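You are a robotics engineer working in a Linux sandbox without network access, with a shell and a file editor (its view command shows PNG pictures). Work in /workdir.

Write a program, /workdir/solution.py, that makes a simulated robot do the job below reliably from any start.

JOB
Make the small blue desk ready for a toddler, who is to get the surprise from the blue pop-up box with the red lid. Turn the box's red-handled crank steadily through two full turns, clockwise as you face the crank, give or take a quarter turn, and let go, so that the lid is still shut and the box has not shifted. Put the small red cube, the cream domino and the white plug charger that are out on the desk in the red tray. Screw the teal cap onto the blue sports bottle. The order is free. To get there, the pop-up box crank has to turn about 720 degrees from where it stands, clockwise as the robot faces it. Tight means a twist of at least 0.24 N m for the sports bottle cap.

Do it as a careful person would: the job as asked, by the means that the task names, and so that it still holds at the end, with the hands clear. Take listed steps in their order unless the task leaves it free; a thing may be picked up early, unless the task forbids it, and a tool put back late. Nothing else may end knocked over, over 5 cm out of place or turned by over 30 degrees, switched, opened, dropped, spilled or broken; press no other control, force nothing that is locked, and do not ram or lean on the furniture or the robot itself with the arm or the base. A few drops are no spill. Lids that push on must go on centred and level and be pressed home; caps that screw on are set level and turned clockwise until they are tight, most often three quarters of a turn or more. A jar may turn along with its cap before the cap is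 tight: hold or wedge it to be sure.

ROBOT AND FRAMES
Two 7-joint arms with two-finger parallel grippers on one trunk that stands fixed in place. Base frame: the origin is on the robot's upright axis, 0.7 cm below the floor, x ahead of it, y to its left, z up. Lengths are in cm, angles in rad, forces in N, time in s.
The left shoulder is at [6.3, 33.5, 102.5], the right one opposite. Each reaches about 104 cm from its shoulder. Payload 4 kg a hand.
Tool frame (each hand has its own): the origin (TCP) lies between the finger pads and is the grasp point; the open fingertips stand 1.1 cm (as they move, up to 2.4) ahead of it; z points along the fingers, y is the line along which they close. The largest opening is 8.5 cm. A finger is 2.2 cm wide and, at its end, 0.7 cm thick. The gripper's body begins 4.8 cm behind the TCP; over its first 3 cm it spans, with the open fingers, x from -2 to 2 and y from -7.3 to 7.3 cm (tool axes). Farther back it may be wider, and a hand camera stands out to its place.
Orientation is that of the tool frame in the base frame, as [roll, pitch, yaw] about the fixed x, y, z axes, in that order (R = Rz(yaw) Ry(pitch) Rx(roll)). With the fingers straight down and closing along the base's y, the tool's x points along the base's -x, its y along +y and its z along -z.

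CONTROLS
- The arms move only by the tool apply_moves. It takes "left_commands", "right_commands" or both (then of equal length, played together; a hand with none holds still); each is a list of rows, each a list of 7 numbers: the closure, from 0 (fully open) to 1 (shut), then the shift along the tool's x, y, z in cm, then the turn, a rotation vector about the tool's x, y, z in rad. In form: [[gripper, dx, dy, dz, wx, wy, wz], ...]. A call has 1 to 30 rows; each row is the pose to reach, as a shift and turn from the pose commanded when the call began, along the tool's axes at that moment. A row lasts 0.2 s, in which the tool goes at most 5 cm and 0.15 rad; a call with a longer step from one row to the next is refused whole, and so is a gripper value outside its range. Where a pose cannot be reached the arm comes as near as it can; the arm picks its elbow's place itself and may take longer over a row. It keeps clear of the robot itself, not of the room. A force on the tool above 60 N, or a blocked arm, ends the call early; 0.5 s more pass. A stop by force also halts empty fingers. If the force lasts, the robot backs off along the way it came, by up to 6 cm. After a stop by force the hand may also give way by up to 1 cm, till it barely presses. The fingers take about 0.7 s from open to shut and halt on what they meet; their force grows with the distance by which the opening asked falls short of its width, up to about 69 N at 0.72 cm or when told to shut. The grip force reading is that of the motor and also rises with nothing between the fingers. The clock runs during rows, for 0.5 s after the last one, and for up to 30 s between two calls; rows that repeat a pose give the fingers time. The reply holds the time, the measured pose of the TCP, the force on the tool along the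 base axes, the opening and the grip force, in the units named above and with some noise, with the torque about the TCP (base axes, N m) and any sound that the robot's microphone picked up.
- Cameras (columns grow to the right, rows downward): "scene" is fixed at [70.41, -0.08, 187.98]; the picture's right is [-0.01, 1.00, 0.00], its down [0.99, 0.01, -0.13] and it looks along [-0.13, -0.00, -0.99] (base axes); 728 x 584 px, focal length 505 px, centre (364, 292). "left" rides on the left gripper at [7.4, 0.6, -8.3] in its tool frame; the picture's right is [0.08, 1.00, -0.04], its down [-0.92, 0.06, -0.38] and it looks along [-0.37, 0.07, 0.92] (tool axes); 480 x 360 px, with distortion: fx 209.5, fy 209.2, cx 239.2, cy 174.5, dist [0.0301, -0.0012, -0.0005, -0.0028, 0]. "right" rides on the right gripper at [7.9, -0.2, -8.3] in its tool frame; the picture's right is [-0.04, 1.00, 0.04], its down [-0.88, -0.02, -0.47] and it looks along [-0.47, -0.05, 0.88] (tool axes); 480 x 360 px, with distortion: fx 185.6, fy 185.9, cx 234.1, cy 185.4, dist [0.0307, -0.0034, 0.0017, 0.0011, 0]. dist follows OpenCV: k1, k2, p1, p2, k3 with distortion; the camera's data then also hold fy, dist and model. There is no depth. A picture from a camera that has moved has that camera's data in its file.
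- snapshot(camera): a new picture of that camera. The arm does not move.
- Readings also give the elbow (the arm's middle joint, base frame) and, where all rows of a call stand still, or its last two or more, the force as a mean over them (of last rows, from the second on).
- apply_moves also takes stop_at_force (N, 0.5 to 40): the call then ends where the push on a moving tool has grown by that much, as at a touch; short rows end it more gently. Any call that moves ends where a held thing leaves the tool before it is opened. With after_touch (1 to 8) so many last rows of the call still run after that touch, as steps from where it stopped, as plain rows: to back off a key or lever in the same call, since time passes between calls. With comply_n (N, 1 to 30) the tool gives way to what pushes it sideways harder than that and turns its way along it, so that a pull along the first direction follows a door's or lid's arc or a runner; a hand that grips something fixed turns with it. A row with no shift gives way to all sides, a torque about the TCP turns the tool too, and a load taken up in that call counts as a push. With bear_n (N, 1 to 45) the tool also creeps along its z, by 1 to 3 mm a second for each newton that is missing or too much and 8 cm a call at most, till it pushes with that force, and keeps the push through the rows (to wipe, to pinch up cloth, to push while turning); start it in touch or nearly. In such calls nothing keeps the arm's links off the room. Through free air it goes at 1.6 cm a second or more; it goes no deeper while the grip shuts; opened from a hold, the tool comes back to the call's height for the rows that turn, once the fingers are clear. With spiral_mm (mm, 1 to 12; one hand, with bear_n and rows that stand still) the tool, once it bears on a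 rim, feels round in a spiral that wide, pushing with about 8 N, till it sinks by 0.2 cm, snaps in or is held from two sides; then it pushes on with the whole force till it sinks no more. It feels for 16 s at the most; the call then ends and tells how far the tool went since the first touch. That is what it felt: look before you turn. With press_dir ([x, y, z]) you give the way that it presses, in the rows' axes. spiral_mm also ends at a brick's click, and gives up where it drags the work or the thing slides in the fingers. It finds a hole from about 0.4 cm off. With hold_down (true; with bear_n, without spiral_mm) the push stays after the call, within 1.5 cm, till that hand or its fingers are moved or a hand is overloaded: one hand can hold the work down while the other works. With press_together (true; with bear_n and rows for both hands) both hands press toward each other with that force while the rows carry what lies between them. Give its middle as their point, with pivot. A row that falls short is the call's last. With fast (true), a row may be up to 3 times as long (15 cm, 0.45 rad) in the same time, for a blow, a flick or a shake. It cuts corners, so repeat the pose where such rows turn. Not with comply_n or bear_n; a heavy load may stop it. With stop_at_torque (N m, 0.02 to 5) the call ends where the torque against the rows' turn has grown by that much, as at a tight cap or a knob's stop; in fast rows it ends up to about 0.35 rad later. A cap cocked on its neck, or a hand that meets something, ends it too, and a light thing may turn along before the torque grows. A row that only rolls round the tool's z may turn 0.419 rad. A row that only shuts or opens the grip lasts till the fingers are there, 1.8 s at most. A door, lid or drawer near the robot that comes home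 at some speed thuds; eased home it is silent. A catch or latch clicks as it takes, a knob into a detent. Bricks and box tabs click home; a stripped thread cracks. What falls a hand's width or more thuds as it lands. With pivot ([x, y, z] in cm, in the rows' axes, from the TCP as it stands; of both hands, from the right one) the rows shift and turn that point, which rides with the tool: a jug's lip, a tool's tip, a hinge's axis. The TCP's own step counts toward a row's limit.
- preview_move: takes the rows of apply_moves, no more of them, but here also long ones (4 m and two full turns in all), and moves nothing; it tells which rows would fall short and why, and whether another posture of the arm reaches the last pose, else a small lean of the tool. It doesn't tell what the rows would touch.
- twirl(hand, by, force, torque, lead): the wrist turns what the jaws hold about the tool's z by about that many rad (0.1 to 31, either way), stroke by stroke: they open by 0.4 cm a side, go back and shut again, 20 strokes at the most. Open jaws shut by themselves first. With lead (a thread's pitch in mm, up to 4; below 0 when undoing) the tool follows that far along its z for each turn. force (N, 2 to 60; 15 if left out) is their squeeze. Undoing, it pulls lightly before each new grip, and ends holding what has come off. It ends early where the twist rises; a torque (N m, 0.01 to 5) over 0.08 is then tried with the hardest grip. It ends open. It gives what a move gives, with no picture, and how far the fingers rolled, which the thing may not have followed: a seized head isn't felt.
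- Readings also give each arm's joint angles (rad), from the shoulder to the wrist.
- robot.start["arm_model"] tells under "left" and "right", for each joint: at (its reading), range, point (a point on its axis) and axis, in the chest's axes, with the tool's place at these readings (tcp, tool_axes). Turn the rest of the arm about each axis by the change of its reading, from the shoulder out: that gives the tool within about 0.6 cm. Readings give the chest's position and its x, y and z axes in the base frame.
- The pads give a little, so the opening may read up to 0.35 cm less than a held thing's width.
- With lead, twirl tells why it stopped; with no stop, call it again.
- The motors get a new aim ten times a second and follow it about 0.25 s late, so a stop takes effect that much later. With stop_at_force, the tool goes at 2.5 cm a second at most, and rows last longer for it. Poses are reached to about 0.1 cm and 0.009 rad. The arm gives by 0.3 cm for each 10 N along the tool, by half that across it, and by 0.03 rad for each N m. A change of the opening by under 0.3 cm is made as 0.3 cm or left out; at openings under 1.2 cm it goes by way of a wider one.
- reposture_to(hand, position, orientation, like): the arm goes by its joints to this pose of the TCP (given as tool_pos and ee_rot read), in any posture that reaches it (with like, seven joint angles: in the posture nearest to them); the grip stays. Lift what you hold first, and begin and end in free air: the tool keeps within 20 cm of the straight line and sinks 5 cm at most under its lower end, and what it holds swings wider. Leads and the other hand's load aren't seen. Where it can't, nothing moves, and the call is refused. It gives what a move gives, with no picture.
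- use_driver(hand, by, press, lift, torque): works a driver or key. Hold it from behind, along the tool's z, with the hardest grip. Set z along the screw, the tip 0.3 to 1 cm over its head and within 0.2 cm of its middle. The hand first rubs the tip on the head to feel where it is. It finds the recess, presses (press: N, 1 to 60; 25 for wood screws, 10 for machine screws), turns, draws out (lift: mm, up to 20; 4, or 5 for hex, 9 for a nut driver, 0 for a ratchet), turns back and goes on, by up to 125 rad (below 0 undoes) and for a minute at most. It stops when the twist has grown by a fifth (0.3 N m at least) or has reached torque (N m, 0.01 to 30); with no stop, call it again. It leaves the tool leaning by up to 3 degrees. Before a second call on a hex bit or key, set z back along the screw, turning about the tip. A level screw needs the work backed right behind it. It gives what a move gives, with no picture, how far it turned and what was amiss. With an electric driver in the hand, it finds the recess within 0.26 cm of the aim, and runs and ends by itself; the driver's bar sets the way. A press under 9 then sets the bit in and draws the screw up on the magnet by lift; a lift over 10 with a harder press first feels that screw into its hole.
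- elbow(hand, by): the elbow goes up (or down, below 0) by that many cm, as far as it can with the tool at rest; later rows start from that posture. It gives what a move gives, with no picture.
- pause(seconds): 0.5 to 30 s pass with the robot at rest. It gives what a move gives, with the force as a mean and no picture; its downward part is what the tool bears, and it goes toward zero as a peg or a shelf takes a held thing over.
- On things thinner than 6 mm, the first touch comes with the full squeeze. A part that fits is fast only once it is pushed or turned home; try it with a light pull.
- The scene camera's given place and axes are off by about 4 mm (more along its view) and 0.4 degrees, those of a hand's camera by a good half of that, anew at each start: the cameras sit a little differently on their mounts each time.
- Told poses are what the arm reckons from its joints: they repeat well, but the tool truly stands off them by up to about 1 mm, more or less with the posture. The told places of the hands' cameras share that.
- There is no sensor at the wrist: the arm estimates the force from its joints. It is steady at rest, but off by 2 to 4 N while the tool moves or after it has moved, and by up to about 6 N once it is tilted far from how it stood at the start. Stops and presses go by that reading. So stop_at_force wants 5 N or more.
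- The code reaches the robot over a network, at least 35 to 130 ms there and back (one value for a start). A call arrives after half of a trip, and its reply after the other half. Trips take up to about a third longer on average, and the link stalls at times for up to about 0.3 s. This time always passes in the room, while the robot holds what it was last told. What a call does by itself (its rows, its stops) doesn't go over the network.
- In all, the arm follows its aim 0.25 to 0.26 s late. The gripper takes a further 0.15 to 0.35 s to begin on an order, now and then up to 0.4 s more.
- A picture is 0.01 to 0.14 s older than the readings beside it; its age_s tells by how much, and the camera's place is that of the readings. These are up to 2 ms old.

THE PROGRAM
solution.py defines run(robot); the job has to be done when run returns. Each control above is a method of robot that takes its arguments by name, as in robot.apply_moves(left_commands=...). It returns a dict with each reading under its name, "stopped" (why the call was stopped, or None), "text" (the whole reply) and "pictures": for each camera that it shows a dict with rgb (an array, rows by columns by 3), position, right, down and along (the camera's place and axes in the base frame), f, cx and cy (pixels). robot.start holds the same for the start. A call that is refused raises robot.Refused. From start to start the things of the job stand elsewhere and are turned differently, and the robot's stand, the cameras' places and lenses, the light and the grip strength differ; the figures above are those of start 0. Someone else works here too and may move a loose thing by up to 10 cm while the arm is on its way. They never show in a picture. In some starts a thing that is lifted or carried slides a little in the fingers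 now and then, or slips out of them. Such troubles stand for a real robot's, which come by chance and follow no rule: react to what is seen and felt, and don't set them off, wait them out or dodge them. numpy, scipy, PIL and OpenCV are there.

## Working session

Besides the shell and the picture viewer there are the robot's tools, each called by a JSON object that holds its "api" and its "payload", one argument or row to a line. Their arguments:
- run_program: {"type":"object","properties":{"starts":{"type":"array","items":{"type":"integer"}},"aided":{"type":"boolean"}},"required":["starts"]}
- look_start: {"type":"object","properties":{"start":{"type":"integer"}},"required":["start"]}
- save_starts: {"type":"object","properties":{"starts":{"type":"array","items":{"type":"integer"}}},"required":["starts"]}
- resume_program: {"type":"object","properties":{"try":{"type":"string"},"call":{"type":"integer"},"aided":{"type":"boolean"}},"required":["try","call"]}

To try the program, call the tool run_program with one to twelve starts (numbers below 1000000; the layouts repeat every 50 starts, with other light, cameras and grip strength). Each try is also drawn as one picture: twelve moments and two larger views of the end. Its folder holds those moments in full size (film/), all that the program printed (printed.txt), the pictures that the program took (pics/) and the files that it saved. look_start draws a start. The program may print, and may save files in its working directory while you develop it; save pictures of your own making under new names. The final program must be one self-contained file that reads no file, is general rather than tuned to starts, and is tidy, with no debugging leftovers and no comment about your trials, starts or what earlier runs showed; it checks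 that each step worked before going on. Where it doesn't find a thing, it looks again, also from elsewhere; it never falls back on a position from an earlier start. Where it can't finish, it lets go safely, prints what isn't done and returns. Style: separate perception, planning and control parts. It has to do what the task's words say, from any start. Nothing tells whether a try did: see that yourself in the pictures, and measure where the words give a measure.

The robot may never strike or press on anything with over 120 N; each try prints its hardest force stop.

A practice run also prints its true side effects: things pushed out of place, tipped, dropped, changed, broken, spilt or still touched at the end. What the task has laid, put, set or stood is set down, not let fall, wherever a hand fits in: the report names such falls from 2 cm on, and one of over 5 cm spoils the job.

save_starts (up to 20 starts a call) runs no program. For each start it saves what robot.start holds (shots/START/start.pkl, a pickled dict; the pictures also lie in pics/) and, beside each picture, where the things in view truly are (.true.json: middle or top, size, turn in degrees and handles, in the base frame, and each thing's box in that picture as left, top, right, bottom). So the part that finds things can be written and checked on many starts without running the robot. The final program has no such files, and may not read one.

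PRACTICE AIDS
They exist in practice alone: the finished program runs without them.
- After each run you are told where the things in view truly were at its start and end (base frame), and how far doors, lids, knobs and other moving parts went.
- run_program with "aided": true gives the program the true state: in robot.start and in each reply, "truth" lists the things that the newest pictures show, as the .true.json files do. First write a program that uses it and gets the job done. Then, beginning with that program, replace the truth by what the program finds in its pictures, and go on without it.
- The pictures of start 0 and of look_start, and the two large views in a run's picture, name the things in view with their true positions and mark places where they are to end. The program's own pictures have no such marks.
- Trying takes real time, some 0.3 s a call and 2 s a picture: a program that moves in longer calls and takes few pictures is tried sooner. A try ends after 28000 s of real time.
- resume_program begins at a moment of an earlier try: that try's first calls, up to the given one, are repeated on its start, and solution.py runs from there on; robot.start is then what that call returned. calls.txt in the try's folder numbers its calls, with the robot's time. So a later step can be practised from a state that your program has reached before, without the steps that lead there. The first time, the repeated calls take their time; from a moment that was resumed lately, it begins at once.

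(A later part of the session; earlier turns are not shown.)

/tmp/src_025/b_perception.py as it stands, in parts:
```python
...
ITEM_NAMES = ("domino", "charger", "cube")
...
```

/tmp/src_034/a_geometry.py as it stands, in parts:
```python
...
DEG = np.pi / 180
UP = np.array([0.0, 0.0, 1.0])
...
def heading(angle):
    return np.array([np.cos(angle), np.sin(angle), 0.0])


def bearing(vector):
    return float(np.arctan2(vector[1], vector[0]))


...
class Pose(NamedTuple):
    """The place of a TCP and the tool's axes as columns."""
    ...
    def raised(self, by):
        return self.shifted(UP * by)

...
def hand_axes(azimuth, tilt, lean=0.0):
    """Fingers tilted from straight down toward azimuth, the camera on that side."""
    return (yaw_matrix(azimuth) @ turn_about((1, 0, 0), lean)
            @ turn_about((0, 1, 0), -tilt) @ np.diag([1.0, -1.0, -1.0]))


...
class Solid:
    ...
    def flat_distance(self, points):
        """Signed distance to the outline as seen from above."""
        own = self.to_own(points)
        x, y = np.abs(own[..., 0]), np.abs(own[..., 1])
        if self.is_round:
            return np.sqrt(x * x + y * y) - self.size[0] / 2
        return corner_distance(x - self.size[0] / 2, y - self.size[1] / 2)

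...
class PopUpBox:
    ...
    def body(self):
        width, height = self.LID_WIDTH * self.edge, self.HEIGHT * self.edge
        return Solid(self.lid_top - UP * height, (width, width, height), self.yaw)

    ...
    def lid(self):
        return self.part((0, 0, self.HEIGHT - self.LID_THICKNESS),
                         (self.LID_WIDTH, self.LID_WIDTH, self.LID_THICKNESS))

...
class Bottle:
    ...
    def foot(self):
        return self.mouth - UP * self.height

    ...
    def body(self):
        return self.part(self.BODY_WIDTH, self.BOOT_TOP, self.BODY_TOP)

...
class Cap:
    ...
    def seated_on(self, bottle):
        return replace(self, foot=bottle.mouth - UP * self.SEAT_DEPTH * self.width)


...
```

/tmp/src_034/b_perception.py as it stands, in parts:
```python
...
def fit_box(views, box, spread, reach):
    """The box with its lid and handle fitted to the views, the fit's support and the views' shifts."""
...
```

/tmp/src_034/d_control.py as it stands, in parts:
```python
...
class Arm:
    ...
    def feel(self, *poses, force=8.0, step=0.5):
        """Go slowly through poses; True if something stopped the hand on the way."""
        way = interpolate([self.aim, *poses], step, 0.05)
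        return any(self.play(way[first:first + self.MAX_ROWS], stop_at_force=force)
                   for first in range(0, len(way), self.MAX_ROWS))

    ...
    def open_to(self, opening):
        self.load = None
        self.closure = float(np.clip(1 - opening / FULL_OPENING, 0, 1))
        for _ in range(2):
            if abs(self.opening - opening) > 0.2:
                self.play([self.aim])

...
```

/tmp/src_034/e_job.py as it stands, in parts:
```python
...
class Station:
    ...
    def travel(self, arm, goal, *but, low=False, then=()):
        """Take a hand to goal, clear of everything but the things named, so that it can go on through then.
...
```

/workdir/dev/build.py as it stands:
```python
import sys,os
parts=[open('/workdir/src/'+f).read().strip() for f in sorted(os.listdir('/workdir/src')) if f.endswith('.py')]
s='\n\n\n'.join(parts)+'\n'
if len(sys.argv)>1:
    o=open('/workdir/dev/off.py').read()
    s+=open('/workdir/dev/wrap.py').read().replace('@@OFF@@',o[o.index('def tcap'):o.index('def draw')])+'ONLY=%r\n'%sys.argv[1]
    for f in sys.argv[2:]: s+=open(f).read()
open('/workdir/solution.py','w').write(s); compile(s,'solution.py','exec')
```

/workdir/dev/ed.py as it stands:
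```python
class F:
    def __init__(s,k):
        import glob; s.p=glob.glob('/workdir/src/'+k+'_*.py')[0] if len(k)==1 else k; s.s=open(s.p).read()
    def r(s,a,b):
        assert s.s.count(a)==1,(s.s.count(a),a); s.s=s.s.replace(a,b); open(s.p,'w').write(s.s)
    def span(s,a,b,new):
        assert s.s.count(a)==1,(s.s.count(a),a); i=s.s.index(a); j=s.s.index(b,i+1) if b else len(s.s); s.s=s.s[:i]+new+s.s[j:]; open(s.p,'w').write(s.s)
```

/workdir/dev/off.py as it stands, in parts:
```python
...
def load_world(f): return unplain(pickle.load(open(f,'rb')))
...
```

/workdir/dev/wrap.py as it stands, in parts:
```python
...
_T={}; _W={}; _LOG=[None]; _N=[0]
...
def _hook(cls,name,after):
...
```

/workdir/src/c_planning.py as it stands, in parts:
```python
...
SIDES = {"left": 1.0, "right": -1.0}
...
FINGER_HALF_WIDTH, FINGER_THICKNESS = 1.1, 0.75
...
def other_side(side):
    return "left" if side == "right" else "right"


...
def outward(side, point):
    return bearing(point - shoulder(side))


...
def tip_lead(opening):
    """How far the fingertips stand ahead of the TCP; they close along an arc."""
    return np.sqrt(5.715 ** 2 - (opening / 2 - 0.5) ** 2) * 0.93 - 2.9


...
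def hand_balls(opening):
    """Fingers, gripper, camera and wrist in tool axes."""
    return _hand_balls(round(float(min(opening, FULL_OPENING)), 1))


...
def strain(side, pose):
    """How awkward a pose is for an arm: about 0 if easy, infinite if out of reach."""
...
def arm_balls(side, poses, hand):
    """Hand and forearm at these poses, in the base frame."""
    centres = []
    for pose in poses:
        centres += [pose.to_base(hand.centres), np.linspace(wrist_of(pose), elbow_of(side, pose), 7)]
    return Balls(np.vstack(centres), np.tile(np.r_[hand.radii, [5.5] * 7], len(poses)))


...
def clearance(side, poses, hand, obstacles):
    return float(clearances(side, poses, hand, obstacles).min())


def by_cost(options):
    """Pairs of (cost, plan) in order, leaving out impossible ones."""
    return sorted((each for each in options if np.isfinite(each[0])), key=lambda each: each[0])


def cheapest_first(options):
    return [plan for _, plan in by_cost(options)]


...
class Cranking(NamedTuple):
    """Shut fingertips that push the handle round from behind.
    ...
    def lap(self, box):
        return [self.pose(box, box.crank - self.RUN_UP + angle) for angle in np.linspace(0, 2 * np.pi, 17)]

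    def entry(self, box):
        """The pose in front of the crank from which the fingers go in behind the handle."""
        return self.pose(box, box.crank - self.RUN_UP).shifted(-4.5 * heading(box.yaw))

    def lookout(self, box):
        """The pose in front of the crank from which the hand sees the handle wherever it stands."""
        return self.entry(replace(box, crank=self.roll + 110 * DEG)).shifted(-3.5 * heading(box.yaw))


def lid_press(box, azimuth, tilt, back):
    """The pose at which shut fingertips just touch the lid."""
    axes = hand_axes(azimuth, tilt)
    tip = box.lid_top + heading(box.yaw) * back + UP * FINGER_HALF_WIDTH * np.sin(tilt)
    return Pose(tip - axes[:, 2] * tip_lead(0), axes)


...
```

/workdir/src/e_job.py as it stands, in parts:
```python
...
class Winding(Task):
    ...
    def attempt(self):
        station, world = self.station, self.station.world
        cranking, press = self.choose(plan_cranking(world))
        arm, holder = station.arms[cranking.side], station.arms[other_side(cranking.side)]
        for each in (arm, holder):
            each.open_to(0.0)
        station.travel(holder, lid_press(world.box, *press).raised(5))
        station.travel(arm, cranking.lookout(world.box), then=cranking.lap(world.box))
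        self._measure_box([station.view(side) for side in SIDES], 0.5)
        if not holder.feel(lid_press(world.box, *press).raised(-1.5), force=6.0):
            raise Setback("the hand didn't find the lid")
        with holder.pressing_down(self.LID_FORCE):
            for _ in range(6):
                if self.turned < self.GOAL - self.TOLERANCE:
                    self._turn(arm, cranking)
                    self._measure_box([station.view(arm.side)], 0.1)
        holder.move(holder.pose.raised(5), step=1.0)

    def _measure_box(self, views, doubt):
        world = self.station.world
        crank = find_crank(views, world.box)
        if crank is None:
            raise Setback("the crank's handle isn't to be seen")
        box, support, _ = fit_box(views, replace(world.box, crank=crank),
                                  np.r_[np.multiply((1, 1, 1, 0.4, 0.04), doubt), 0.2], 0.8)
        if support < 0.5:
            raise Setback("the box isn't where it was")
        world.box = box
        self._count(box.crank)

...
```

```bash
cd /workdir && grep -E "PLAN|ROW" runs/036_start22/log.txt | head -53 | cut -c1-72; for s in 33 108; do grep -E "PLAN|ROW" runs/036_start$s/log.txt | awk 'NR==1{print substr($0,1,100)} NR>3{printf "%d/%s ",$7-$5,$9}'; echo; done; python3 /tmp/x1.py 036_start22 036_start33 036_start108
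```

```text
PLAN left 29.999999999999996 -62.50000000000001 hdl err [-0.13 -0.03 -0.
ROW own   35 cmd  -27 true -0.0 yaw -3.4 F tan/rad/ax -0.6 1.0 0.5 err -
ROW own   50 cmd  -12 true -0.0 yaw -3.4 F tan/rad/ax 0.6 0.8 -1.1 err 0
ROW own   65 cmd    2 true -0.0 yaw -3.4 F tan/rad/ax -0.9 0.7 0.2 err -
ROW own   80 cmd   17 true 12.7 yaw -3.4 F tan/rad/ax -2.6 0.7 1.3 err 0
ROW own   95 cmd   32 true 23.1 yaw -3.4 F tan/rad/ax 0.2 2.5 -0.0 err -
ROW own  110 cmd   47 true 41.2 yaw -3.4 F tan/rad/ax -1.5 0.3 2.5 err 0
ROW own  125 cmd   62 true 58.4 yaw -3.4 F tan/rad/ax -2.1 0.6 0.4 err 0
ROW own  140 cmd   77 true 72.8 yaw -3.4 F tan/rad/ax -1.0 0.5 0.4 err 0
ROW own  155 cmd   92 true 83.5 yaw -3.4 F tan/rad/ax -2.9 -0.3 1.9 err 
ROW own  170 cmd  107 true 102.0 yaw -3.4 F tan/rad/ax -1.2 -0.7 1.4 err
ROW own  185 cmd  122 true 120.2 yaw -3.4 F tan/rad/ax -2.2 0.2 2.3 err 
ROW own  200 cmd  137 true 138.0 yaw -3.4 F tan/rad/ax -2.3 0.8 0.6 err 
ROW own  215 cmd  152 true 150.0 yaw -3.4 F tan/rad/ax -2.8 -1.0 0.4 err
ROW own  230 cmd  167 true 166.2 yaw -3.4 F tan/rad/ax -1.8 -0.1 0.6 err
ROW own  245 cmd  182 true 181.6 yaw -4.0 F tan/rad/ax -1.0 -0.3 0.3 err
ROW own  260 cmd  197 true 198.0 yaw -4.0 F tan/rad/ax -0.7 -0.6 -0.4 er
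ROW own  275 cmd  212 true 213.6 yaw -4.0 F tan/rad/ax -0.2 -0.7 -2.0 er
ROW own  290 cmd  227 true 227.1 yaw -4.0 F tan/rad/ax -1.1 -1.8 -1.9 er
ROW own  305 cmd  242 true 246.7 yaw -4.6 F tan/rad/ax -0.1 -0.9 -0.6 er
ROW own  320 cmd  257 true 257.7 yaw -4.6 F tan/rad/ax -2.3 0.9 0.7 err 
ROW own  335 cmd  272 true 272.2 yaw -4.6 F tan/rad/ax -0.6 -2.0 -0.3 er
ROW own  350 cmd  287 true 288.3 yaw -4.6 F tan/rad/ax -1.5 -1.0 -0.9 er
ROW own    5 cmd  302 true 305.0 yaw -4.6 F tan/rad/ax -2.1 1.5 -1.3 err
ROW own   20 cmd  317 true 316.1 yaw -4.6 F tan/rad/ax -2.2 0.8 2.0 err 
ROW own   35 cmd  332 true 336.2 yaw -4.6 F tan/rad/ax 0.6 1.4 0.8 err -
ROW own   50 cmd  347 true 349.1 yaw -4.6 F tan/rad/ax -2.2 0.2 2.1 err 
ROW own   65 cmd  362 true 362.6 yaw -4.0 F tan/rad/ax -0.7 2.2 -0.8 err
ROW own   80 cmd  377 true 377.3 yaw -4.0 F tan/rad/ax -2.5 2.4 -0.7 err
ROW own   95 cmd  392 true 388.9 yaw -4.0 F tan/rad/ax 0.3 0.1 0.4 err 0
ROW own  110 cmd  407 true 399.3 yaw -4.0 F tan/rad/ax -2.3 1.9 0.1 err 
ROW own  125 cmd  422 true 417.1 yaw -4.0 F tan/rad/ax -1.7 0.9 -0.3 err
ROW own  140 cmd  437 true 426.1 yaw -4.0 F tan/rad/ax -1.9 0.3 2.4 err 
ROW own  155 cmd  452 true 443.2 yaw -4.0 F tan/rad/ax -0.8 -1.0 2.3 err
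ROW own  170 cmd  467 true 460.7 yaw -4.0 F tan/rad/ax -1.4 0.5 1.4 err 
ROW own  185 cmd  482 true 478.6 yaw -4.0 F tan/rad/ax -2.1 0.5 0.9 err 
ROW own  200 cmd  497 true 492.5 yaw -4.0 F tan/rad/ax -3.8 1.1 -0.6 err
ROW own  215 cmd  512 true 509.1 yaw -4.0 F tan/rad/ax -3.9 -1.4 -0.1 er
ROW own  230 cmd  527 true 524.7 yaw -4.0 F tan/rad/ax -3.0 -0.2 -1.0 er
ROW own  245 cmd  542 true 541.2 yaw -4.0 F tan/rad/ax -2.6 -1.4 -1.1 er
ROW own  260 cmd  557 true 556.2 yaw -4.0 F tan/rad/ax -2.1 -1.1 -0.8 er
ROW own  275 cmd  572 true 571.9 yaw -4.0 F tan/rad/ax -1.1 -0.8 -1.0 er
ROW own  290 cmd  587 true 587.9 yaw -4.0 F tan/rad/ax -0.9 -2.4 -1.0 er
ROW own  305 cmd  602 true 604.9 yaw -4.6 F tan/rad/ax -1.1 -0.4 -1.8 er
ROW own  320 cmd  617 true 617.2 yaw -4.6 F tan/rad/ax -1.9 1.0 0.8 err 
ROW own  335 cmd  632 true 632.6 yaw -4.6 F tan/rad/ax -2.8 -0.9 -0.6 er
ROW own  350 cmd  647 true 647.9 yaw -4.6 F tan/rad/ax -3.0 0.6 0.1 err 
ROW own    5 cmd  662 true 664.4 yaw -4.6 F tan/rad/ax -2.6 0.2 -1.2 err
ROW own   20 cmd  677 true 676.7 yaw -4.6 F tan/rad/ax -1.8 0.6 0.2 err 
ROW own   35 cmd  692 true 694.9 yaw -4.6 F tan/rad/ax -1.5 0.7 -0.4 err
ROW own   50 cmd  707 true 709.0 yaw -4.6 F tan/rad/ax -1.4 3.9 0.5 err 
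PLAN left 29.999999999999996 -50.0 hdl err [-0.12 -0.09  0.09] yaw err -0.008869066122175001 edge 11
3/-5.8 2/-5.8 3/-5.8 -2/-5.8 -4/-5.8 -3/-5.8 -7/-5.8 -7/-5.8 -4/-5.8 -2/-5.8 0/-5.8 -1/-5.8 1/-5.8 0/-5.8 1/-5.8 4/-5.8 3/-5.8 5/-5.8 3/-5.8 0/-5.8 3/-5.8 4/-5.8 1/-5.8 4/-5.8 5/-5.8 4/-5.8 3/-5.8 -1/-5.8 -3/-5.8 -3/-5.8 -10/-5.8 -9/-5.8 -6/-5.8 -2/-5.8 0/-5.8 -2/-5.8 0/-5.8 1/-5.8 1/-5.8 3/-5.8 4/-5.8 7/-5.8 3/-5.8 1/-5.8 2/-5.8 5/-5.8 2/-5.8 7/-5.8 5/-5.8 
PLAN left 29.999999999999996 -50.0 hdl err [-0.01  0.05  0.22] yaw err 0.004750980015992817 edge 13.
1/0.6 1/0.6 0/0.6 -2/0.6 -5/0.6 -3/0.6 -5/0.6 -8/0.6 -5/0.6 -1/0.6 0/0.6 -2/0.6 1/0.6 0/0.6 0/0.6 1/0.6 3/0.6 4/0.6 0/0.6 0/0.6 0/0.6 1/0.6 0/0.6 3/0.6 4/0.6 1/0.6 0/0.6 -3/0.6 -5/0.6 -3/0.6 -11/0.6 -9/0.6 -6/0.6 -2/0.6 -1/0.6 -2/0.6 0/0.6 0/0.6 1/0.6 2/0.6 3/0.6 5/0.6 0/0.6 0/0.6 0/0.6 0/0.6 0/0.6 3/0.6 3/0.6 
```

View /workdir/v/x1.png

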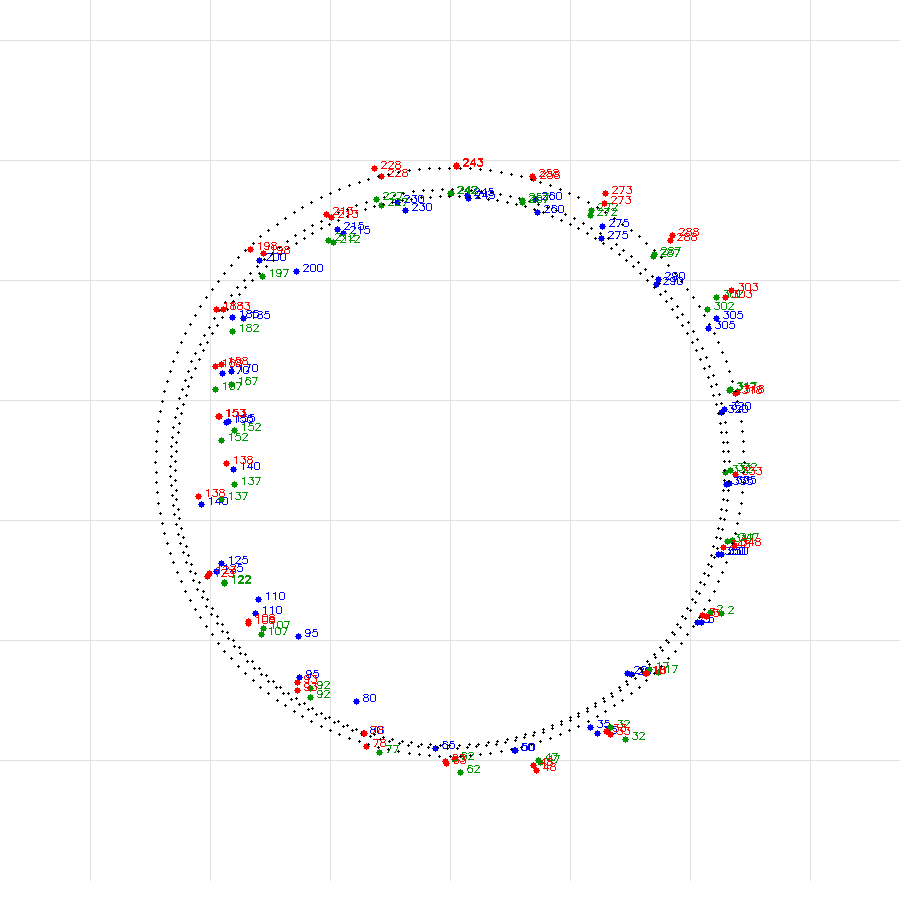

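```bash
cd /workdir && diff -r src /tmp/src_034 | head -70; sed -n '/^def lid_press/,$p' src/c_planning.py; cat /tmp/c4.py; cat dev/mc3.py
```

```text
diff -r src/c_planning.py /tmp/src_034/c_planning.py
697,698c697
<     turns the plane of that slant about the shaft, away from upright. They push
<     a little inward, which offsets the outward drag of their friction.
---
>     turns the plane of that slant about the shaft, away from upright.
703c702
<     RUN_UP, PACE, INWARD = 30 * DEG, 9 * DEG, 28 * DEG
---
>     RUN_UP, PACE = 30 * DEG, 9 * DEG
708a708,709
>         up = rolled @ UP
>         right = np.cross(shaft, up)
712,716c713,725
<         # Seen along the shaft, the part of the fingers beside the handle is about round.
<         radius = FINGER_HALF_WIDTH * cos + overlap / 2 * sin / cos
<         middle = rolled @ UP * (overlap / 2 * sin / cos - tip_lead(0) * sin)
<         push = turn_about(shaft, angle + np.pi / 2 + self.INWARD) @ UP
<         behind = replace(box, crank=angle).handle - push * (radius + box.HANDLE_RADIUS * box.edge)
---
>         # Seen along the shaft, the part of the fingers beside the handle is a rectangle.
>         low = -tip_lead(0) * sin - FINGER_HALF_WIDTH * cos
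>         high = -tip_lead(0) * sin + FINGER_HALF_WIDTH * cos + overlap * sin / cos
>         half = FINGER_THICKNESS
>         corners = np.array([(half, low), (-half, low), (-half, high), (half, high), (half, low)])
>         # In each quarter turn the handle rolls round one corner and slides along the next side.
>         own = (angle - self.roll) % (2 * np.pi)
>         quarter = min(int(own / (np.pi / 2)), 3)
>         share = own / (np.pi / 2) - quarter
>         normal = (quarter + min(1, 2 * share)) * np.pi / 2
>         touch = corners[quarter] + max(0, 2 * share - 1) * (corners[quarter + 1] - corners[quarter])
>         across = (box.THROW * box.edge * np.array([np.sin(own), np.cos(own)]) - touch
>                   - box.HANDLE_RADIUS * box.edge * np.array([np.cos(normal), -np.sin(normal)]))
718c727,728
<         return Pose(behind - middle + shaft * depth, rolled @ hand_axes(box.yaw, np.pi / 2 - self.slant))
---
>         return Pose(box.hub + shaft * depth + right * across[0] + up * across[1],
>                     rolled @ hand_axes(box.yaw, np.pi / 2 - self.slant))
def lid_press(box, azimuth, tilt, back):
    """The pose at which shut fingertips just touch the lid."""
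    axes = hand_axes(azimuth, tilt)
    tip = box.lid_top + heading(box.yaw) * back + UP * FINGER_HALF_WIDTH * np.sin(tilt)
    return Pose(tip - axes[:, 2] * tip_lead(0), axes)


def plan_cranking(world):
    """Ways to crank with one hand, each with the other's (azimuth, tilt, back) on the lid."""
    box, shut = world.box, hand_balls(0)
    obstacles = world.obstacles("box")
    under_box = replace(world.desk, size=(*world.desk.size[:2], box.body.foot[2]))
    options = []
    for side, slant, roll in product(SIDES, (30 * DEG, 38 * DEG), np.linspace(-62.5, 62.5, 11) * DEG):
        cranking = Cranking(side, slant, roll)
        way = [cranking.lookout(box), cranking.entry(box)] + cranking.lap(box)
        effort = max(strain(side, pose) for pose in way)
        if not np.isfinite(effort):
            continue
        gap = clearance(side, way, shut, obstacles + [box.body, box.latch])
        over_desk = clearance(side, way, shut, [under_box])
        if gap < 0.8 or over_desk < 0:
            continue
        swept, holder, presses = arm_balls(side, way, shut), other_side(side), []
        for swing, tilt, back in product(np.arange(-60, 61, 30) * DEG, np.arange(0, 46, 15) * DEG, (0, 2.5)):
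            press = (outward(holder, box.lid_top) + swing, tilt, back)
            poses = [lid_press(box, *press).raised(z) for z in (0, 5)]
            more = max(strain(holder, pose) for pose in poses)
            if np.isfinite(more):
                room = clearance(holder, poses, shut, obstacles + [swept])
                if room > 1.5:
                    presses.append((more + tilt + 0.1 * back + 0.4 * max(0, 6 - room), press))
        for more, press in sorted(presses)[:2]:
            cost = effort + more + 2 * slant + 0.5 * abs(roll) + max(0, 1.5 - gap) + 2 * max(0, 0.5 - over_desk)
            options.append((cost, (cranking, press)))
    return cheapest_first(options)


exec(open('/workdir/dev/off.py').read())
for run in ('034_start168','034_start163','034_start165','034_start33'):
    F=sorted(glob.glob(f'runs/{run}/world*.pkl')); world=load_world(F[-2]); box=world.box; print(run,box.body.foot)
    for c,press in plan_cranking(world)[:8]:
        way=[c.lookout(box),c.entry(box)]+c.lap(box); W=np.array([wrist_of(p) for p in way])
        print('  ',c.side,round(c.slant/DEG),round(c.roll/DEG),'wrist look',W[0],'entry',W[1],'lap',W[2:].mean(0),'elbow',elbow_of(c.side,way[0]),'press',np.array(press[:2])/DEG,'room %.1f'%clearance(other_side(c.side),[lid_press(box,*press).raised(5)],hand_balls(0),[arm_balls(c.side,way,hand_balls(0))]))
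exec(open('/workdir/dev/off.py').read())
from multiprocessing import Pool
F=[f for f in sorted(glob.glob('worlds2/*.pkl')) if len(load_world(f).items)==3]
def make(k):
    rng=np.random.default_rng(k); w=load_world(F[k%len(F)]); w.missing=frozenset()
    old=w.box.body; u=w.box.edge/12.3
    yaw=rng.uniform(-7,7)*DEG; p=np.array([rng.uniform(55,66),0,0])
    p=p+np.array([0,rng.uniform(-33,20) if rng.random()<.6 else rng.uniform(-28,0),0])
    if rng.random()<.03: yaw=rng.choice([-45,45,-30,30])*DEG; p=yaw_matrix(yaw)@np.array([rng.uniform(55,65),rng.uniform(-15,15),0])
    new=Solid(at_height(p,old.foot[2]),old.size,yaw); T=lambda q:new.to_base(old.to_own(q)); dy=yaw-old.yaw
    w.box.lid_top=T(w.box.lid_top); w.box.yaw=yaw; w.cap.foot=T(w.cap.foot); w.cap.yaw+=dy; w.box.crank=rng.uniform(-.5,.5)
    for s in [w.desk]+w.clutter: s.foot=T(s.foot); s.yaw+=dy
    obs=[w.box.body,w.box.solids()[2],w.clutter[0]]+w.cap.solids()
    def place(size,x,y,rnd=False,inside=-.3,any_p=.02,move=.12):
        anyw=rng.random()<any_p; mv=rng.random()<move
        while True:
            q=(rng.uniform(-10,34),rng.uniform(-30,42)) if anyw else (rng.uniform(*x),rng.uniform(*y))
            foot=at_height(new.to_base((q[0]*u,q[1]*u,0)),w.level)+mv*heading(rng.uniform(0,6.3))*rng.uniform(3,10)
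            s=Solid(foot,size,rng.uniform(0,6.28),rnd)
            if min(min(o.flat_distance(s.skin()).min(),s.flat_distance(o.skin()).min()) for o in obs)>1.15 and w.desk.flat_distance(s.skin()).max()<inside: obs.append(s); return s
    w.tray=Tray(place(w.tray.outer.size,(-7,8),(14,30),inside=3,any_p=.03))
    r=w.bottle.height*.31; w.bottle=w.bottle.standing_at(place((r,r,20),(5,32),(-28,-3),True).foot)
    for n,x,y in (('domino',(-8,13),(10,42)),('charger',(-8,10),(10,42)),('cube',(-6,29),(-10,19))):
        w.items[n]=w.items[n].lying_as(place(w.items[n].whole.size,x,y))
    return w
def stow(w,n):
    hist=''
    for _ in range(5):
        it=w.items[n]; G=item_grasps(w,it)
        last=sum(not w.tray.holds(e) for e in w.items.values())<2
        for tag,spots in (('T',lambda i:tray_spots(w,i,last)),('d',lambda i:desk_spots(w,i))):
            g=useful_grasps(w,it,G,spots(it))
            if g:
                it=it.turned(g[0].skew); o=cheapest_first(set_down_poses(w,it,g[0],spots(it),6))
                o=next((e for e in o if np.isfinite(carry_height(w,it,g[0],e[0]))),None)
                if o is None: return hist+'?'
                w.items[n]=it.lying_as(o[1]); hist+=tag; break
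        else:
            P=plan_slides(w,it)
            if not P: return hist+'X%d'%len(G)
            side,a,b=P[0][:3]; d=at_height(b.p-a.p,0); d=d-.9*(not P[0].is_on_top)*d/np.linalg.norm(d)
            w.items[n]=replace(it,body=replace(it.body,foot=it.body.foot+d)); hist+='ps'[P[0].is_on_top]
        if hist[-1]=='T': return hist
    return hist+'L'
def one(k):
    w=make(k); out=[]; own=lambda p:'%.1f,%.1f'%tuple(w.box.body.to_own(p)[:2]); head='%d box %.0f,%.0f y%.0f e%.1f'%(k,*w.box.body.foot[:2],w.box.yaw/DEG,w.box.edge)
    if 'i' in sys.argv[2]:
      for n in ITEM_NAMES:
        t=time.time(); it=w.items[n]; h=stow(w,n)
        out.append((n,h,time.time()-t,f'{head} {n} {h} own {own(it.body.foot)} yaw {wrap(it.body.yaw-w.box.yaw)/DEG:.0f} at {it.body.foot[:2].round()} gaps box %.1f tray %.1f router %.1f bottle %.1f'%tuple(o.flat_distance(it.whole.skin()).min() for o in (w.box.body,w.tray.outer,w.clutter[0],w.bottle.solids()[0]))+' tray '+own(w.tray.outer.foot)))
    else: w.items={}
    if 'c' in sys.argv[2]:
        t=time.time(); P=plan_capping(w,False); h='X' if not P else P[0].side+('+carry' if apart(P[0].place,w.bottle.foot)>1 else '')+'+first'*P[0].is_cap_first+'T'
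        if P and 'carry' in h:
            m=replace(w); m.bottle=w.bottle.standing_at(P[0].place); m.cap=m.cap.seated_on(m.bottle)
            if not [c for _,tr in bottle_tracks(m,w.bottle.foot) for c in bottle_carries(m,tr)]: h='backX'
        out.append(('cap',h,time.time()-t,f'{head} cap {h} bottle {own(w.bottle.foot)} at {w.bottle.foot[:2].round()} cap {own(w.cap.foot)} tray {own(w.tray.outer.foot)}'))
    if 'w' in sys.argv[2]:
        t=time.time(); P=plan_cranking(w); out.append(('crank','T' if P else 'X',time.time()-t,f'{head} crank bottle {own(w.bottle.foot)} tray {own(w.tray.outer.foot)}'))
    for o in out:
        if o[1][-1]!='T': print(o[3],flush=True)
    return out
if __name__=='__main__':
    R=sum(Pool(2).map(one,eval(sys.argv[1]),1),[])
    import collections; print(sorted(collections.Counter(r[:2] for r in R).items())); print({n:(round(np.mean([r[2] for r in R if r[0]==n]),1),round(max(r[2] for r in R if r[0]==n),1)) for n in set(r[0] for r in R)})
```

```bash
cd /workdir && python3 - <<'E'
exec(open('/workdir/dev/ed.py').read())
e=F('c')
e.span('def lid_press(box',None,'''class LidPress(NamedTuple):
    """Spread fingertips on the lid, which keep the box from sliding and from turning."""
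    azimuth: float
    tilt: float
    back: float
    OPENING = 6.2

    def pose(self, box):
        """Where the hand is when its fingertips just touch the lid."""
        axes = hand_axes(self.azimuth, self.tilt)
        tip = box.lid_top + heading(box.yaw) * self.back + UP * FINGER_HALF_WIDTH * np.sin(self.tilt)
        return Pose(tip - axes[:, 2] * tip_lead(self.OPENING), axes)


def lid_presses(side, box, obstacles):
    """Ways, with their costs, in which side can hold the box down."""
    options = []
    for swing, tilt, back in product(np.arange(-60, 61, 30) * DEG, np.arange(0, 46, 15) * DEG, (0, 2)):
        press = LidPress(outward(side, box.lid_top) + swing, tilt, back)
        poses = [press.pose(box).raised(z) for z in (0, 5)]
        effort = max(strain(side, pose) for pose in poses)
        if np.isfinite(effort):
            room = clearance(side, poses, hand_balls(press.OPENING), obstacles)
            if room > 1.5:
                options.append((effort + tilt + 0.1 * back + 0.4 * max(0, 6 - room), press))
    return by_cost(options)


def plan_cranking(world):
    """Ways to crank with one hand, each with the other's press on the lid."""
    box, shut = world.box, hand_balls(0)
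    obstacles = world.obstacles("box")
    under_box = replace(world.desk, size=(*world.desk.size[:2], box.body.foot[2]))
    options = []
    for side, slant, roll in product(SIDES, (30 * DEG, 38 * DEG), np.linspace(-62.5, 62.5, 11) * DEG):
        cranking = Cranking(side, slant, roll)
        way = [cranking.lookout(box), cranking.entry(box)] + cranking.lap(box)
        effort = max(strain(side, pose) for pose in way)
        if not np.isfinite(effort):
            continue
        gap = clearance(side, way, shut, obstacles + [box.body, box.latch])
        over_desk = clearance(side, way, shut, [under_box])
        if gap < 0.8 or over_desk < 0:
            continue
        cost = (effort + 2 * slant + 0.5 * abs(roll) + 6 * max(0, abs(roll) - 50 * DEG)
                + max(0, 1.5 - gap) + 2 * max(0, 0.5 - over_desk))
        for more, press in lid_presses(other_side(side), box, obstacles + [arm_balls(side, way, shut)])[:1]:
            options.append((cost + more, (cranking, press)))
    return cheapest_first(options)
''')
e=F('e')
e.r('''        for each in (arm, holder):
            each.open_to(0.0)
        station.travel(holder, lid_press(world.box, *press).raised(5))
''','''        arm.open_to(0.0)
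        holder.open_to(press.OPENING)
        station.travel(holder, press.pose(world.box).raised(5))
''')
e.r("holder.feel(lid_press(world.box, *press).raised(-1.5)","holder.feel(press.pose(world.box).raised(-1.5)")
e.r('''        box, support, _ = fit_box(views, replace(world.box, crank=crank),
                                  np.r_[np.multiply((1, 1, 1, 0.4, 0.04), doubt), 0.2], 0.8)
''','''        spread = (doubt, doubt, doubt, 0.4 * doubt, 0.02, 0.2)
        box, support, _ = fit_box(views, replace(world.box, crank=crank), spread, 0.8)
''')
E
sed -n '/^def fit_outline/,/^def /p' src/b_perception.py; cat > /tmp/c5.py <<'E'
exec(open('/workdir/dev/off.py').read())
for f in sorted(glob.glob('worlds2/*.pkl')):
    world=load_world(f); box=world.box; world.items={}; world.cap=world.cap.seated_on(world.bottle); world.missing=frozenset(ITEM_NAMES)
    P=plan_cranking(world); o=[]
    for c,press in P[:2]:
        way=[c.lookout(box),c.entry(box)]+c.lap(box)
        under_box = replace(world.desk, size=(*world.desk.size[:2], box.body.foot[2]))
        o.append('%s %d %d t%d b%d desk %.1f gap %.1f room %.1f'%(c.side[0],round(c.slant/DEG),round(c.roll/DEG),round(press.tilt/DEG),press.back,clearance(c.side,way,hand_balls(0),[under_box]),clearance(c.side,way,hand_balls(0),[box.body,box.latch]),clearance(other_side(c.side),[press.pose(box).raised(z) for z in (0,5)],hand_balls(6.2),[arm_balls(c.side,way,hand_balls(0))])))
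    print(f[-6:-4],box.body.foot.round(),len(P),' | '.join(o))
E
OMP_NUM_THREADS=1 python3 /tmp/c5.py
```

```text
def fit_outline(views, colour, model, guess, spread, reach, hiders=()):
    """Fit a model of convex parts to the outlines that the views show.

    model maps the parameters to one array of points for each part; spread tells
    how far each may lie from its guess; reach is the first search width in cm.
    Each view may shift as far as its mounting is in doubt. Returns the
    parameters, the share of the visible outline that lies on an edge, and the shifts.
    """
    guess, count = np.asarray(guess, float), len(guess)
    middle = model(guess)[0].mean(axis=0)
    scale = np.r_[spread, np.repeat([view.doubt(middle) for view in views], 2)]
    unknown, support = np.zeros(len(scale)), 0.0

    def outlines(values):
        parts = model(guess + (values * scale)[:count])
        shifts = (values * scale)[count:].reshape(-1, 2)
        return [(view, points, view.project(points) + shift)
                for view, shift in zip(views, shifts) for points in parts]

    for shrink in (1, 1, 0.5, 0.25, 0, 0):
        shown, edges, slack = outlines(unknown), [], []
        for view, points, pixels in shown:
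            width = max(2.5, shrink * reach * view.focal[0] / np.linalg.norm(middle - view.eye))
            others = [cv2.convexHull(each.astype(np.float32)) for owner, _, each in shown
                      if owner is view and each is not pixels]
            edges.append(find_edges(view, colour, points, pixels, width, hiders, others))
            slack.append(np.full(len(edges[-1].first), 0.3 * width))
        strength, slack = np.concatenate([each.strength for each in edges]), np.concatenate(slack)
        if (strength > 0.03).sum() < 8:
            return guess, 0.0, np.zeros((len(views), 2))

        def misfit(values):
            return np.concatenate([each.misfit(pixels) for each, (_, _, pixels) in zip(edges, outlines(values))])

        error = misfit(unknown)
        slope = np.stack([(misfit(unknown + 0.01 * unit) - error) / 0.01 for unit in np.eye(len(scale))], axis=1)
        step = np.zeros(len(scale))
        for _ in range(5):
            weight = 0.5 * np.clip(strength / 0.1 - 0.2, 0, 1) / (1 + ((error + slope @ step) / slack) ** 2)
            step = -np.linalg.solve(slope.T * weight @ slope + np.eye(len(scale)), slope.T * weight @ error + unknown)
        unknown = unknown + step
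        support = np.mean((np.abs(error + slope @ step) < 1.5) & (strength > 0.04))
    return guess + (unknown * scale)[:count], float(support), (unknown * scale)[count:].reshape(-1, 2)


# --- The pop-up box and the desk ---------------------------------------------

def rough_desk_middle(scene):
00 [60. -1. 76.] 23 l 30 0 t15 b0 desk 0.6 gap 2.5 room 6.2 | r 30 -12 t15 b0 desk 0.5 gap 2.5 room 6.3
01 [60. 18. 67.] 21 r 30 50 t0 b0 desk 0.5 gap 2.2 room 6.5 | r 30 38 t0 b0 desk 0.3 gap 2.2 room 6.5
02 [ 58. -23.  76.] 14 l 30 -38 t0 b0 desk 0.5 gap 2.4 room 7.5 | l 30 -50 t0 b0 desk 0.6 gap 2.4 room 7.5
03 [55. -2. 68.] 25 r 30 0 t0 b0 desk 0.4 gap 2.3 room 6.2 | r 30 -12 t0 b0 desk 0.4 gap 2.3 room 6.2
04 [ 55. -23.  77.] 12 l 30 -50 t0 b0 desk 0.7 gap 2.6 room 7.9 | l 30 -38 t0 b0 desk 0.6 gap 2.6 room 7.9
05 [56. 12. 69.] 24 r 30 0 t0 b0 desk 0.4 gap 2.3 room 6.2 | r 30 12 t0 b0 desk 0.3 gap 2.3 room 6.3
06 [64. 13. 67.] 32 r 30 0 t0 b0 desk 0.3 gap 2.2 room 6.1 | r 30 12 t0 b0 desk 0.2 gap 2.2 room 6.1
07 [ 64. -13.  68.] 25 l 30 -50 t0 b0 desk 0.4 gap 2.2 room 6.3 | l 30 -12 t0 b0 desk 0.3 gap 2.2 room 6.3
08 [ 59. -20.  77.] 11 l 30 -50 t0 b0 desk 0.7 gap 2.5 room 7.9 | l 30 -38 t0 b0 desk 0.6 gap 2.5 room 7.9
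09 [60. -8. 75.] 21 l 30 -25 t0 b0 desk 0.5 gap 2.4 room 7.3 | l 30 -12 t0 b0 desk 0.4 gap 2.4 room 7.3
10 [60.  0. 67.] 29 l 30 0 t0 b0 desk 0.3 gap 2.2 room 6.0 | l 30 12 t0 b0 desk 0.3 gap 2.2 room 6.0
11 [ 63. -23.  75.] 12 l 30 -50 t0 b0 desk 0.8 gap 2.5 room 5.9 | l 30 -38 t0 b0 desk 0.6 gap 2.5 room 5.9
12 [58.  5. 67.] 29 r 30 0 t0 b0 desk 0.3 gap 2.2 room 5.9 | r 30 12 t0 b0 desk 0.3 gap 2.2 room 5.9
13 [ 62. -30.  78.] 5 l 38 -50 t0 b0 desk 0.5 gap 2.5 room 8.5 | l 30 -50 t0 b0 desk 0.7 gap 2.5 room 8.5
14 [ 57. -27.  68.] 12 l 30 -50 t0 b0 desk 0.4 gap 2.2 room 6.7 | l 30 -38 t0 b0 desk 0.3 gap 2.2 room 6.7
15 [ 62. -24.  75.] 8 l 38 -50 t0 b0 desk 0.5 gap 2.5 room 8.3 | l 30 -50 t0 b0 desk 0.7 gap 2.5 room 8.3
16 [ 59. -10.  68.] 21 l 30 -50 t0 b0 desk 0.5 gap 2.2 room 6.4 | l 30 -25 t0 b0 desk 0.3 gap 2.2 room 6.4
17 [65. -8. 67.] 28 l 30 -12 t0 b0 desk 0.4 gap 2.3 room 6.9 | l 30 -50 t0 b0 desk 0.5 gap 2.3 room 6.8
18 [ 53. -33.  76.] 3 l 38 -50 t0 b0 desk 0.5 gap 2.5 room 8.2 | l 38 -63 t0 b0 desk 0.7 gap 2.5 room 8.2
19 [63. 16. 66.] 27 r 30 50 t0 b0 desk 0.4 gap 2.2 room 6.2 | r 30 12 t0 b0 desk 0.3 gap 2.2 room 6.2
20 [ 61. -20.  68.] 15 l 30 -50 t0 b0 desk 0.5 gap 2.2 room 6.9 | l 30 -38 t0 b0 desk 0.4 gap 2.2 room 6.9
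21 [ 62. -18.  70.] 17 l 30 -50 t0 b0 desk 0.5 gap 2.3 room 6.9 | l 30 -38 t0 b0 desk 0.4 gap 2.3 room 6.9
22 [ 61. -29.  70.] 9 l 30 -50 t0 b0 desk 0.5 gap 2.3 room 7.3 | l 38 -50 t0 b0 desk 0.3 gap 2.3 room 7.4
23 [63. -4. 68.] 33 l 30 0 t0 b0 desk 0.4 gap 2.2 room 6.1 | l 30 -12 t0 b0 desk 0.3 gap 2.2 room 6.1
24 [57.  5. 71.] 24 r 30 0 t0 b0 desk 0.4 gap 2.3 room 6.5 | l 30 38 t0 b0 desk 0.5 gap 2.3 room 6.1
25 [ 48. -37.  76.] 14 l 30 -12 t0 b0 desk 0.5 gap 2.4 room 6.5 | l 30 0 t0 b0 desk 0.5 gap 2.4 room 6.5
26 [ 64. -17.  66.] 24 l 30 -50 t0 b0 desk 0.4 gap 2.2 room 6.2 | l 30 -12 t0 b0 desk 0.3 gap 2.2 room 6.2
27 [ 60. -17.  70.] 19 l 30 -50 t0 b0 desk 0.5 gap 2.2 room 6.5 | l 30 -38 t0 b0 desk 0.4 gap 2.2 room 6.5
28 [64.  4. 68.] 35 r 30 0 t0 b0 desk 0.4 gap 2.2 room 6.3 | r 30 12 t0 b0 desk 0.3 gap 2.2 room 6.3
29 [59.  3. 70.] 27 l 30 0 t0 b0 desk 0.4 gap 2.3 room 6.2 | l 30 12 t0 b0 desk 0.3 gap 2.3 room 6.2
30 [65. -2. 69.] 37 l 30 0 t15 b2 desk 0.3 gap 2.2 room 7.2 | r 30 0 t15 b2 desk 0.3 gap 2.2 room 7.1
31 [59. -5. 77.] 21 l 30 0 t0 b0 desk 0.6 gap 2.5 room 7.1 | l 30 12 t0 b0 desk 0.5 gap 2.5 room 7.1
32 [ 61. -12.  67.] 18 l 30 -50 t0 b0 desk 0.4 gap 2.2 room 6.7 | l 30 -38 t0 b0 desk 0.3 gap 2.2 room 6.7
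33 [ 62. -17.  66.] 21 l 30 -50 t15 b0 desk 0.5 gap 2.2 room 6.3 | l 30 -38 t15 b0 desk 0.4 gap 2.2 room 6.2
34 [65. -7. 69.] 29 l 30 -50 t15 b0 desk 0.5 gap 2.2 room 6.6 | l 30 -12 t15 b0 desk 0.3 gap 2.2 room 5.2
35 [ 57. -13.  69.] 20 l 30 -50 t0 b0 desk 0.5 gap 2.3 room 6.6 | l 30 -38 t0 b0 desk 0.4 gap 2.3 room 6.6
36 [ 57. -24.  71.] 10 l 30 -50 t15 b0 desk 0.6 gap 2.3 room 7.2 | l 38 -50 t15 b0 desk 0.4 gap 2.3 room 6.0
37 [ 65. -21.  77.] 10 l 30 -50 t0 b0 desk 0.7 gap 2.5 room 8.4 | l 38 -50 t0 b0 desk 0.5 gap 2.5 room 8.5
```

```bash
cd /workdir && python3 - <<'E'
exec(open('/workdir/dev/ed.py').read())
e=F('c')
e.r("30 * DEG, 9 * DEG, 28 * DEG","30 * DEG, 9 * DEG, 24 * DEG")
e.r('''        over_desk = clearance(side, way, shut, [under_box])
        if gap < 0.8 or over_desk < 0:
            continue
        cost = (effort + 2 * slant + 0.5 * abs(roll) + 6 * max(0, abs(roll) - 50 * DEG)
                + max(0, 1.5 - gap) + 2 * max(0, 0.5 - over_desk))
''','''        if gap < 0.8 or clearance(side, way, shut, [under_box]) < 0:
            continue
        cost = effort + 2 * slant + 0.5 * abs(roll) + 6 * max(0, abs(roll) - 50 * DEG) + max(0, 1.5 - gap)
''')
E
cat > dev/exp_yaw.py <<'E'

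_hook(Winding,'_measure_box',lambda s,r,*a:'YAW true %.1f est %.1f pivot %s'%(bearing(_T['pop-up box crank']['axis'])/DEG,s.station.world.box.yaw/DEG,_T['pop-up box crank']['pivot']))
_hook(Winding,'_turn',lambda s,r,*a:'PLAN %s %d %d edge dist %.1f'%(a[1].side,a[1].slant/DEG,a[1].roll/DEG,s.station.world.desk.flat_distance(s.station.world.box.hub)))
E
python3 dev/build.py w dev/exp_yaw.py
```

```text
(no output)
```

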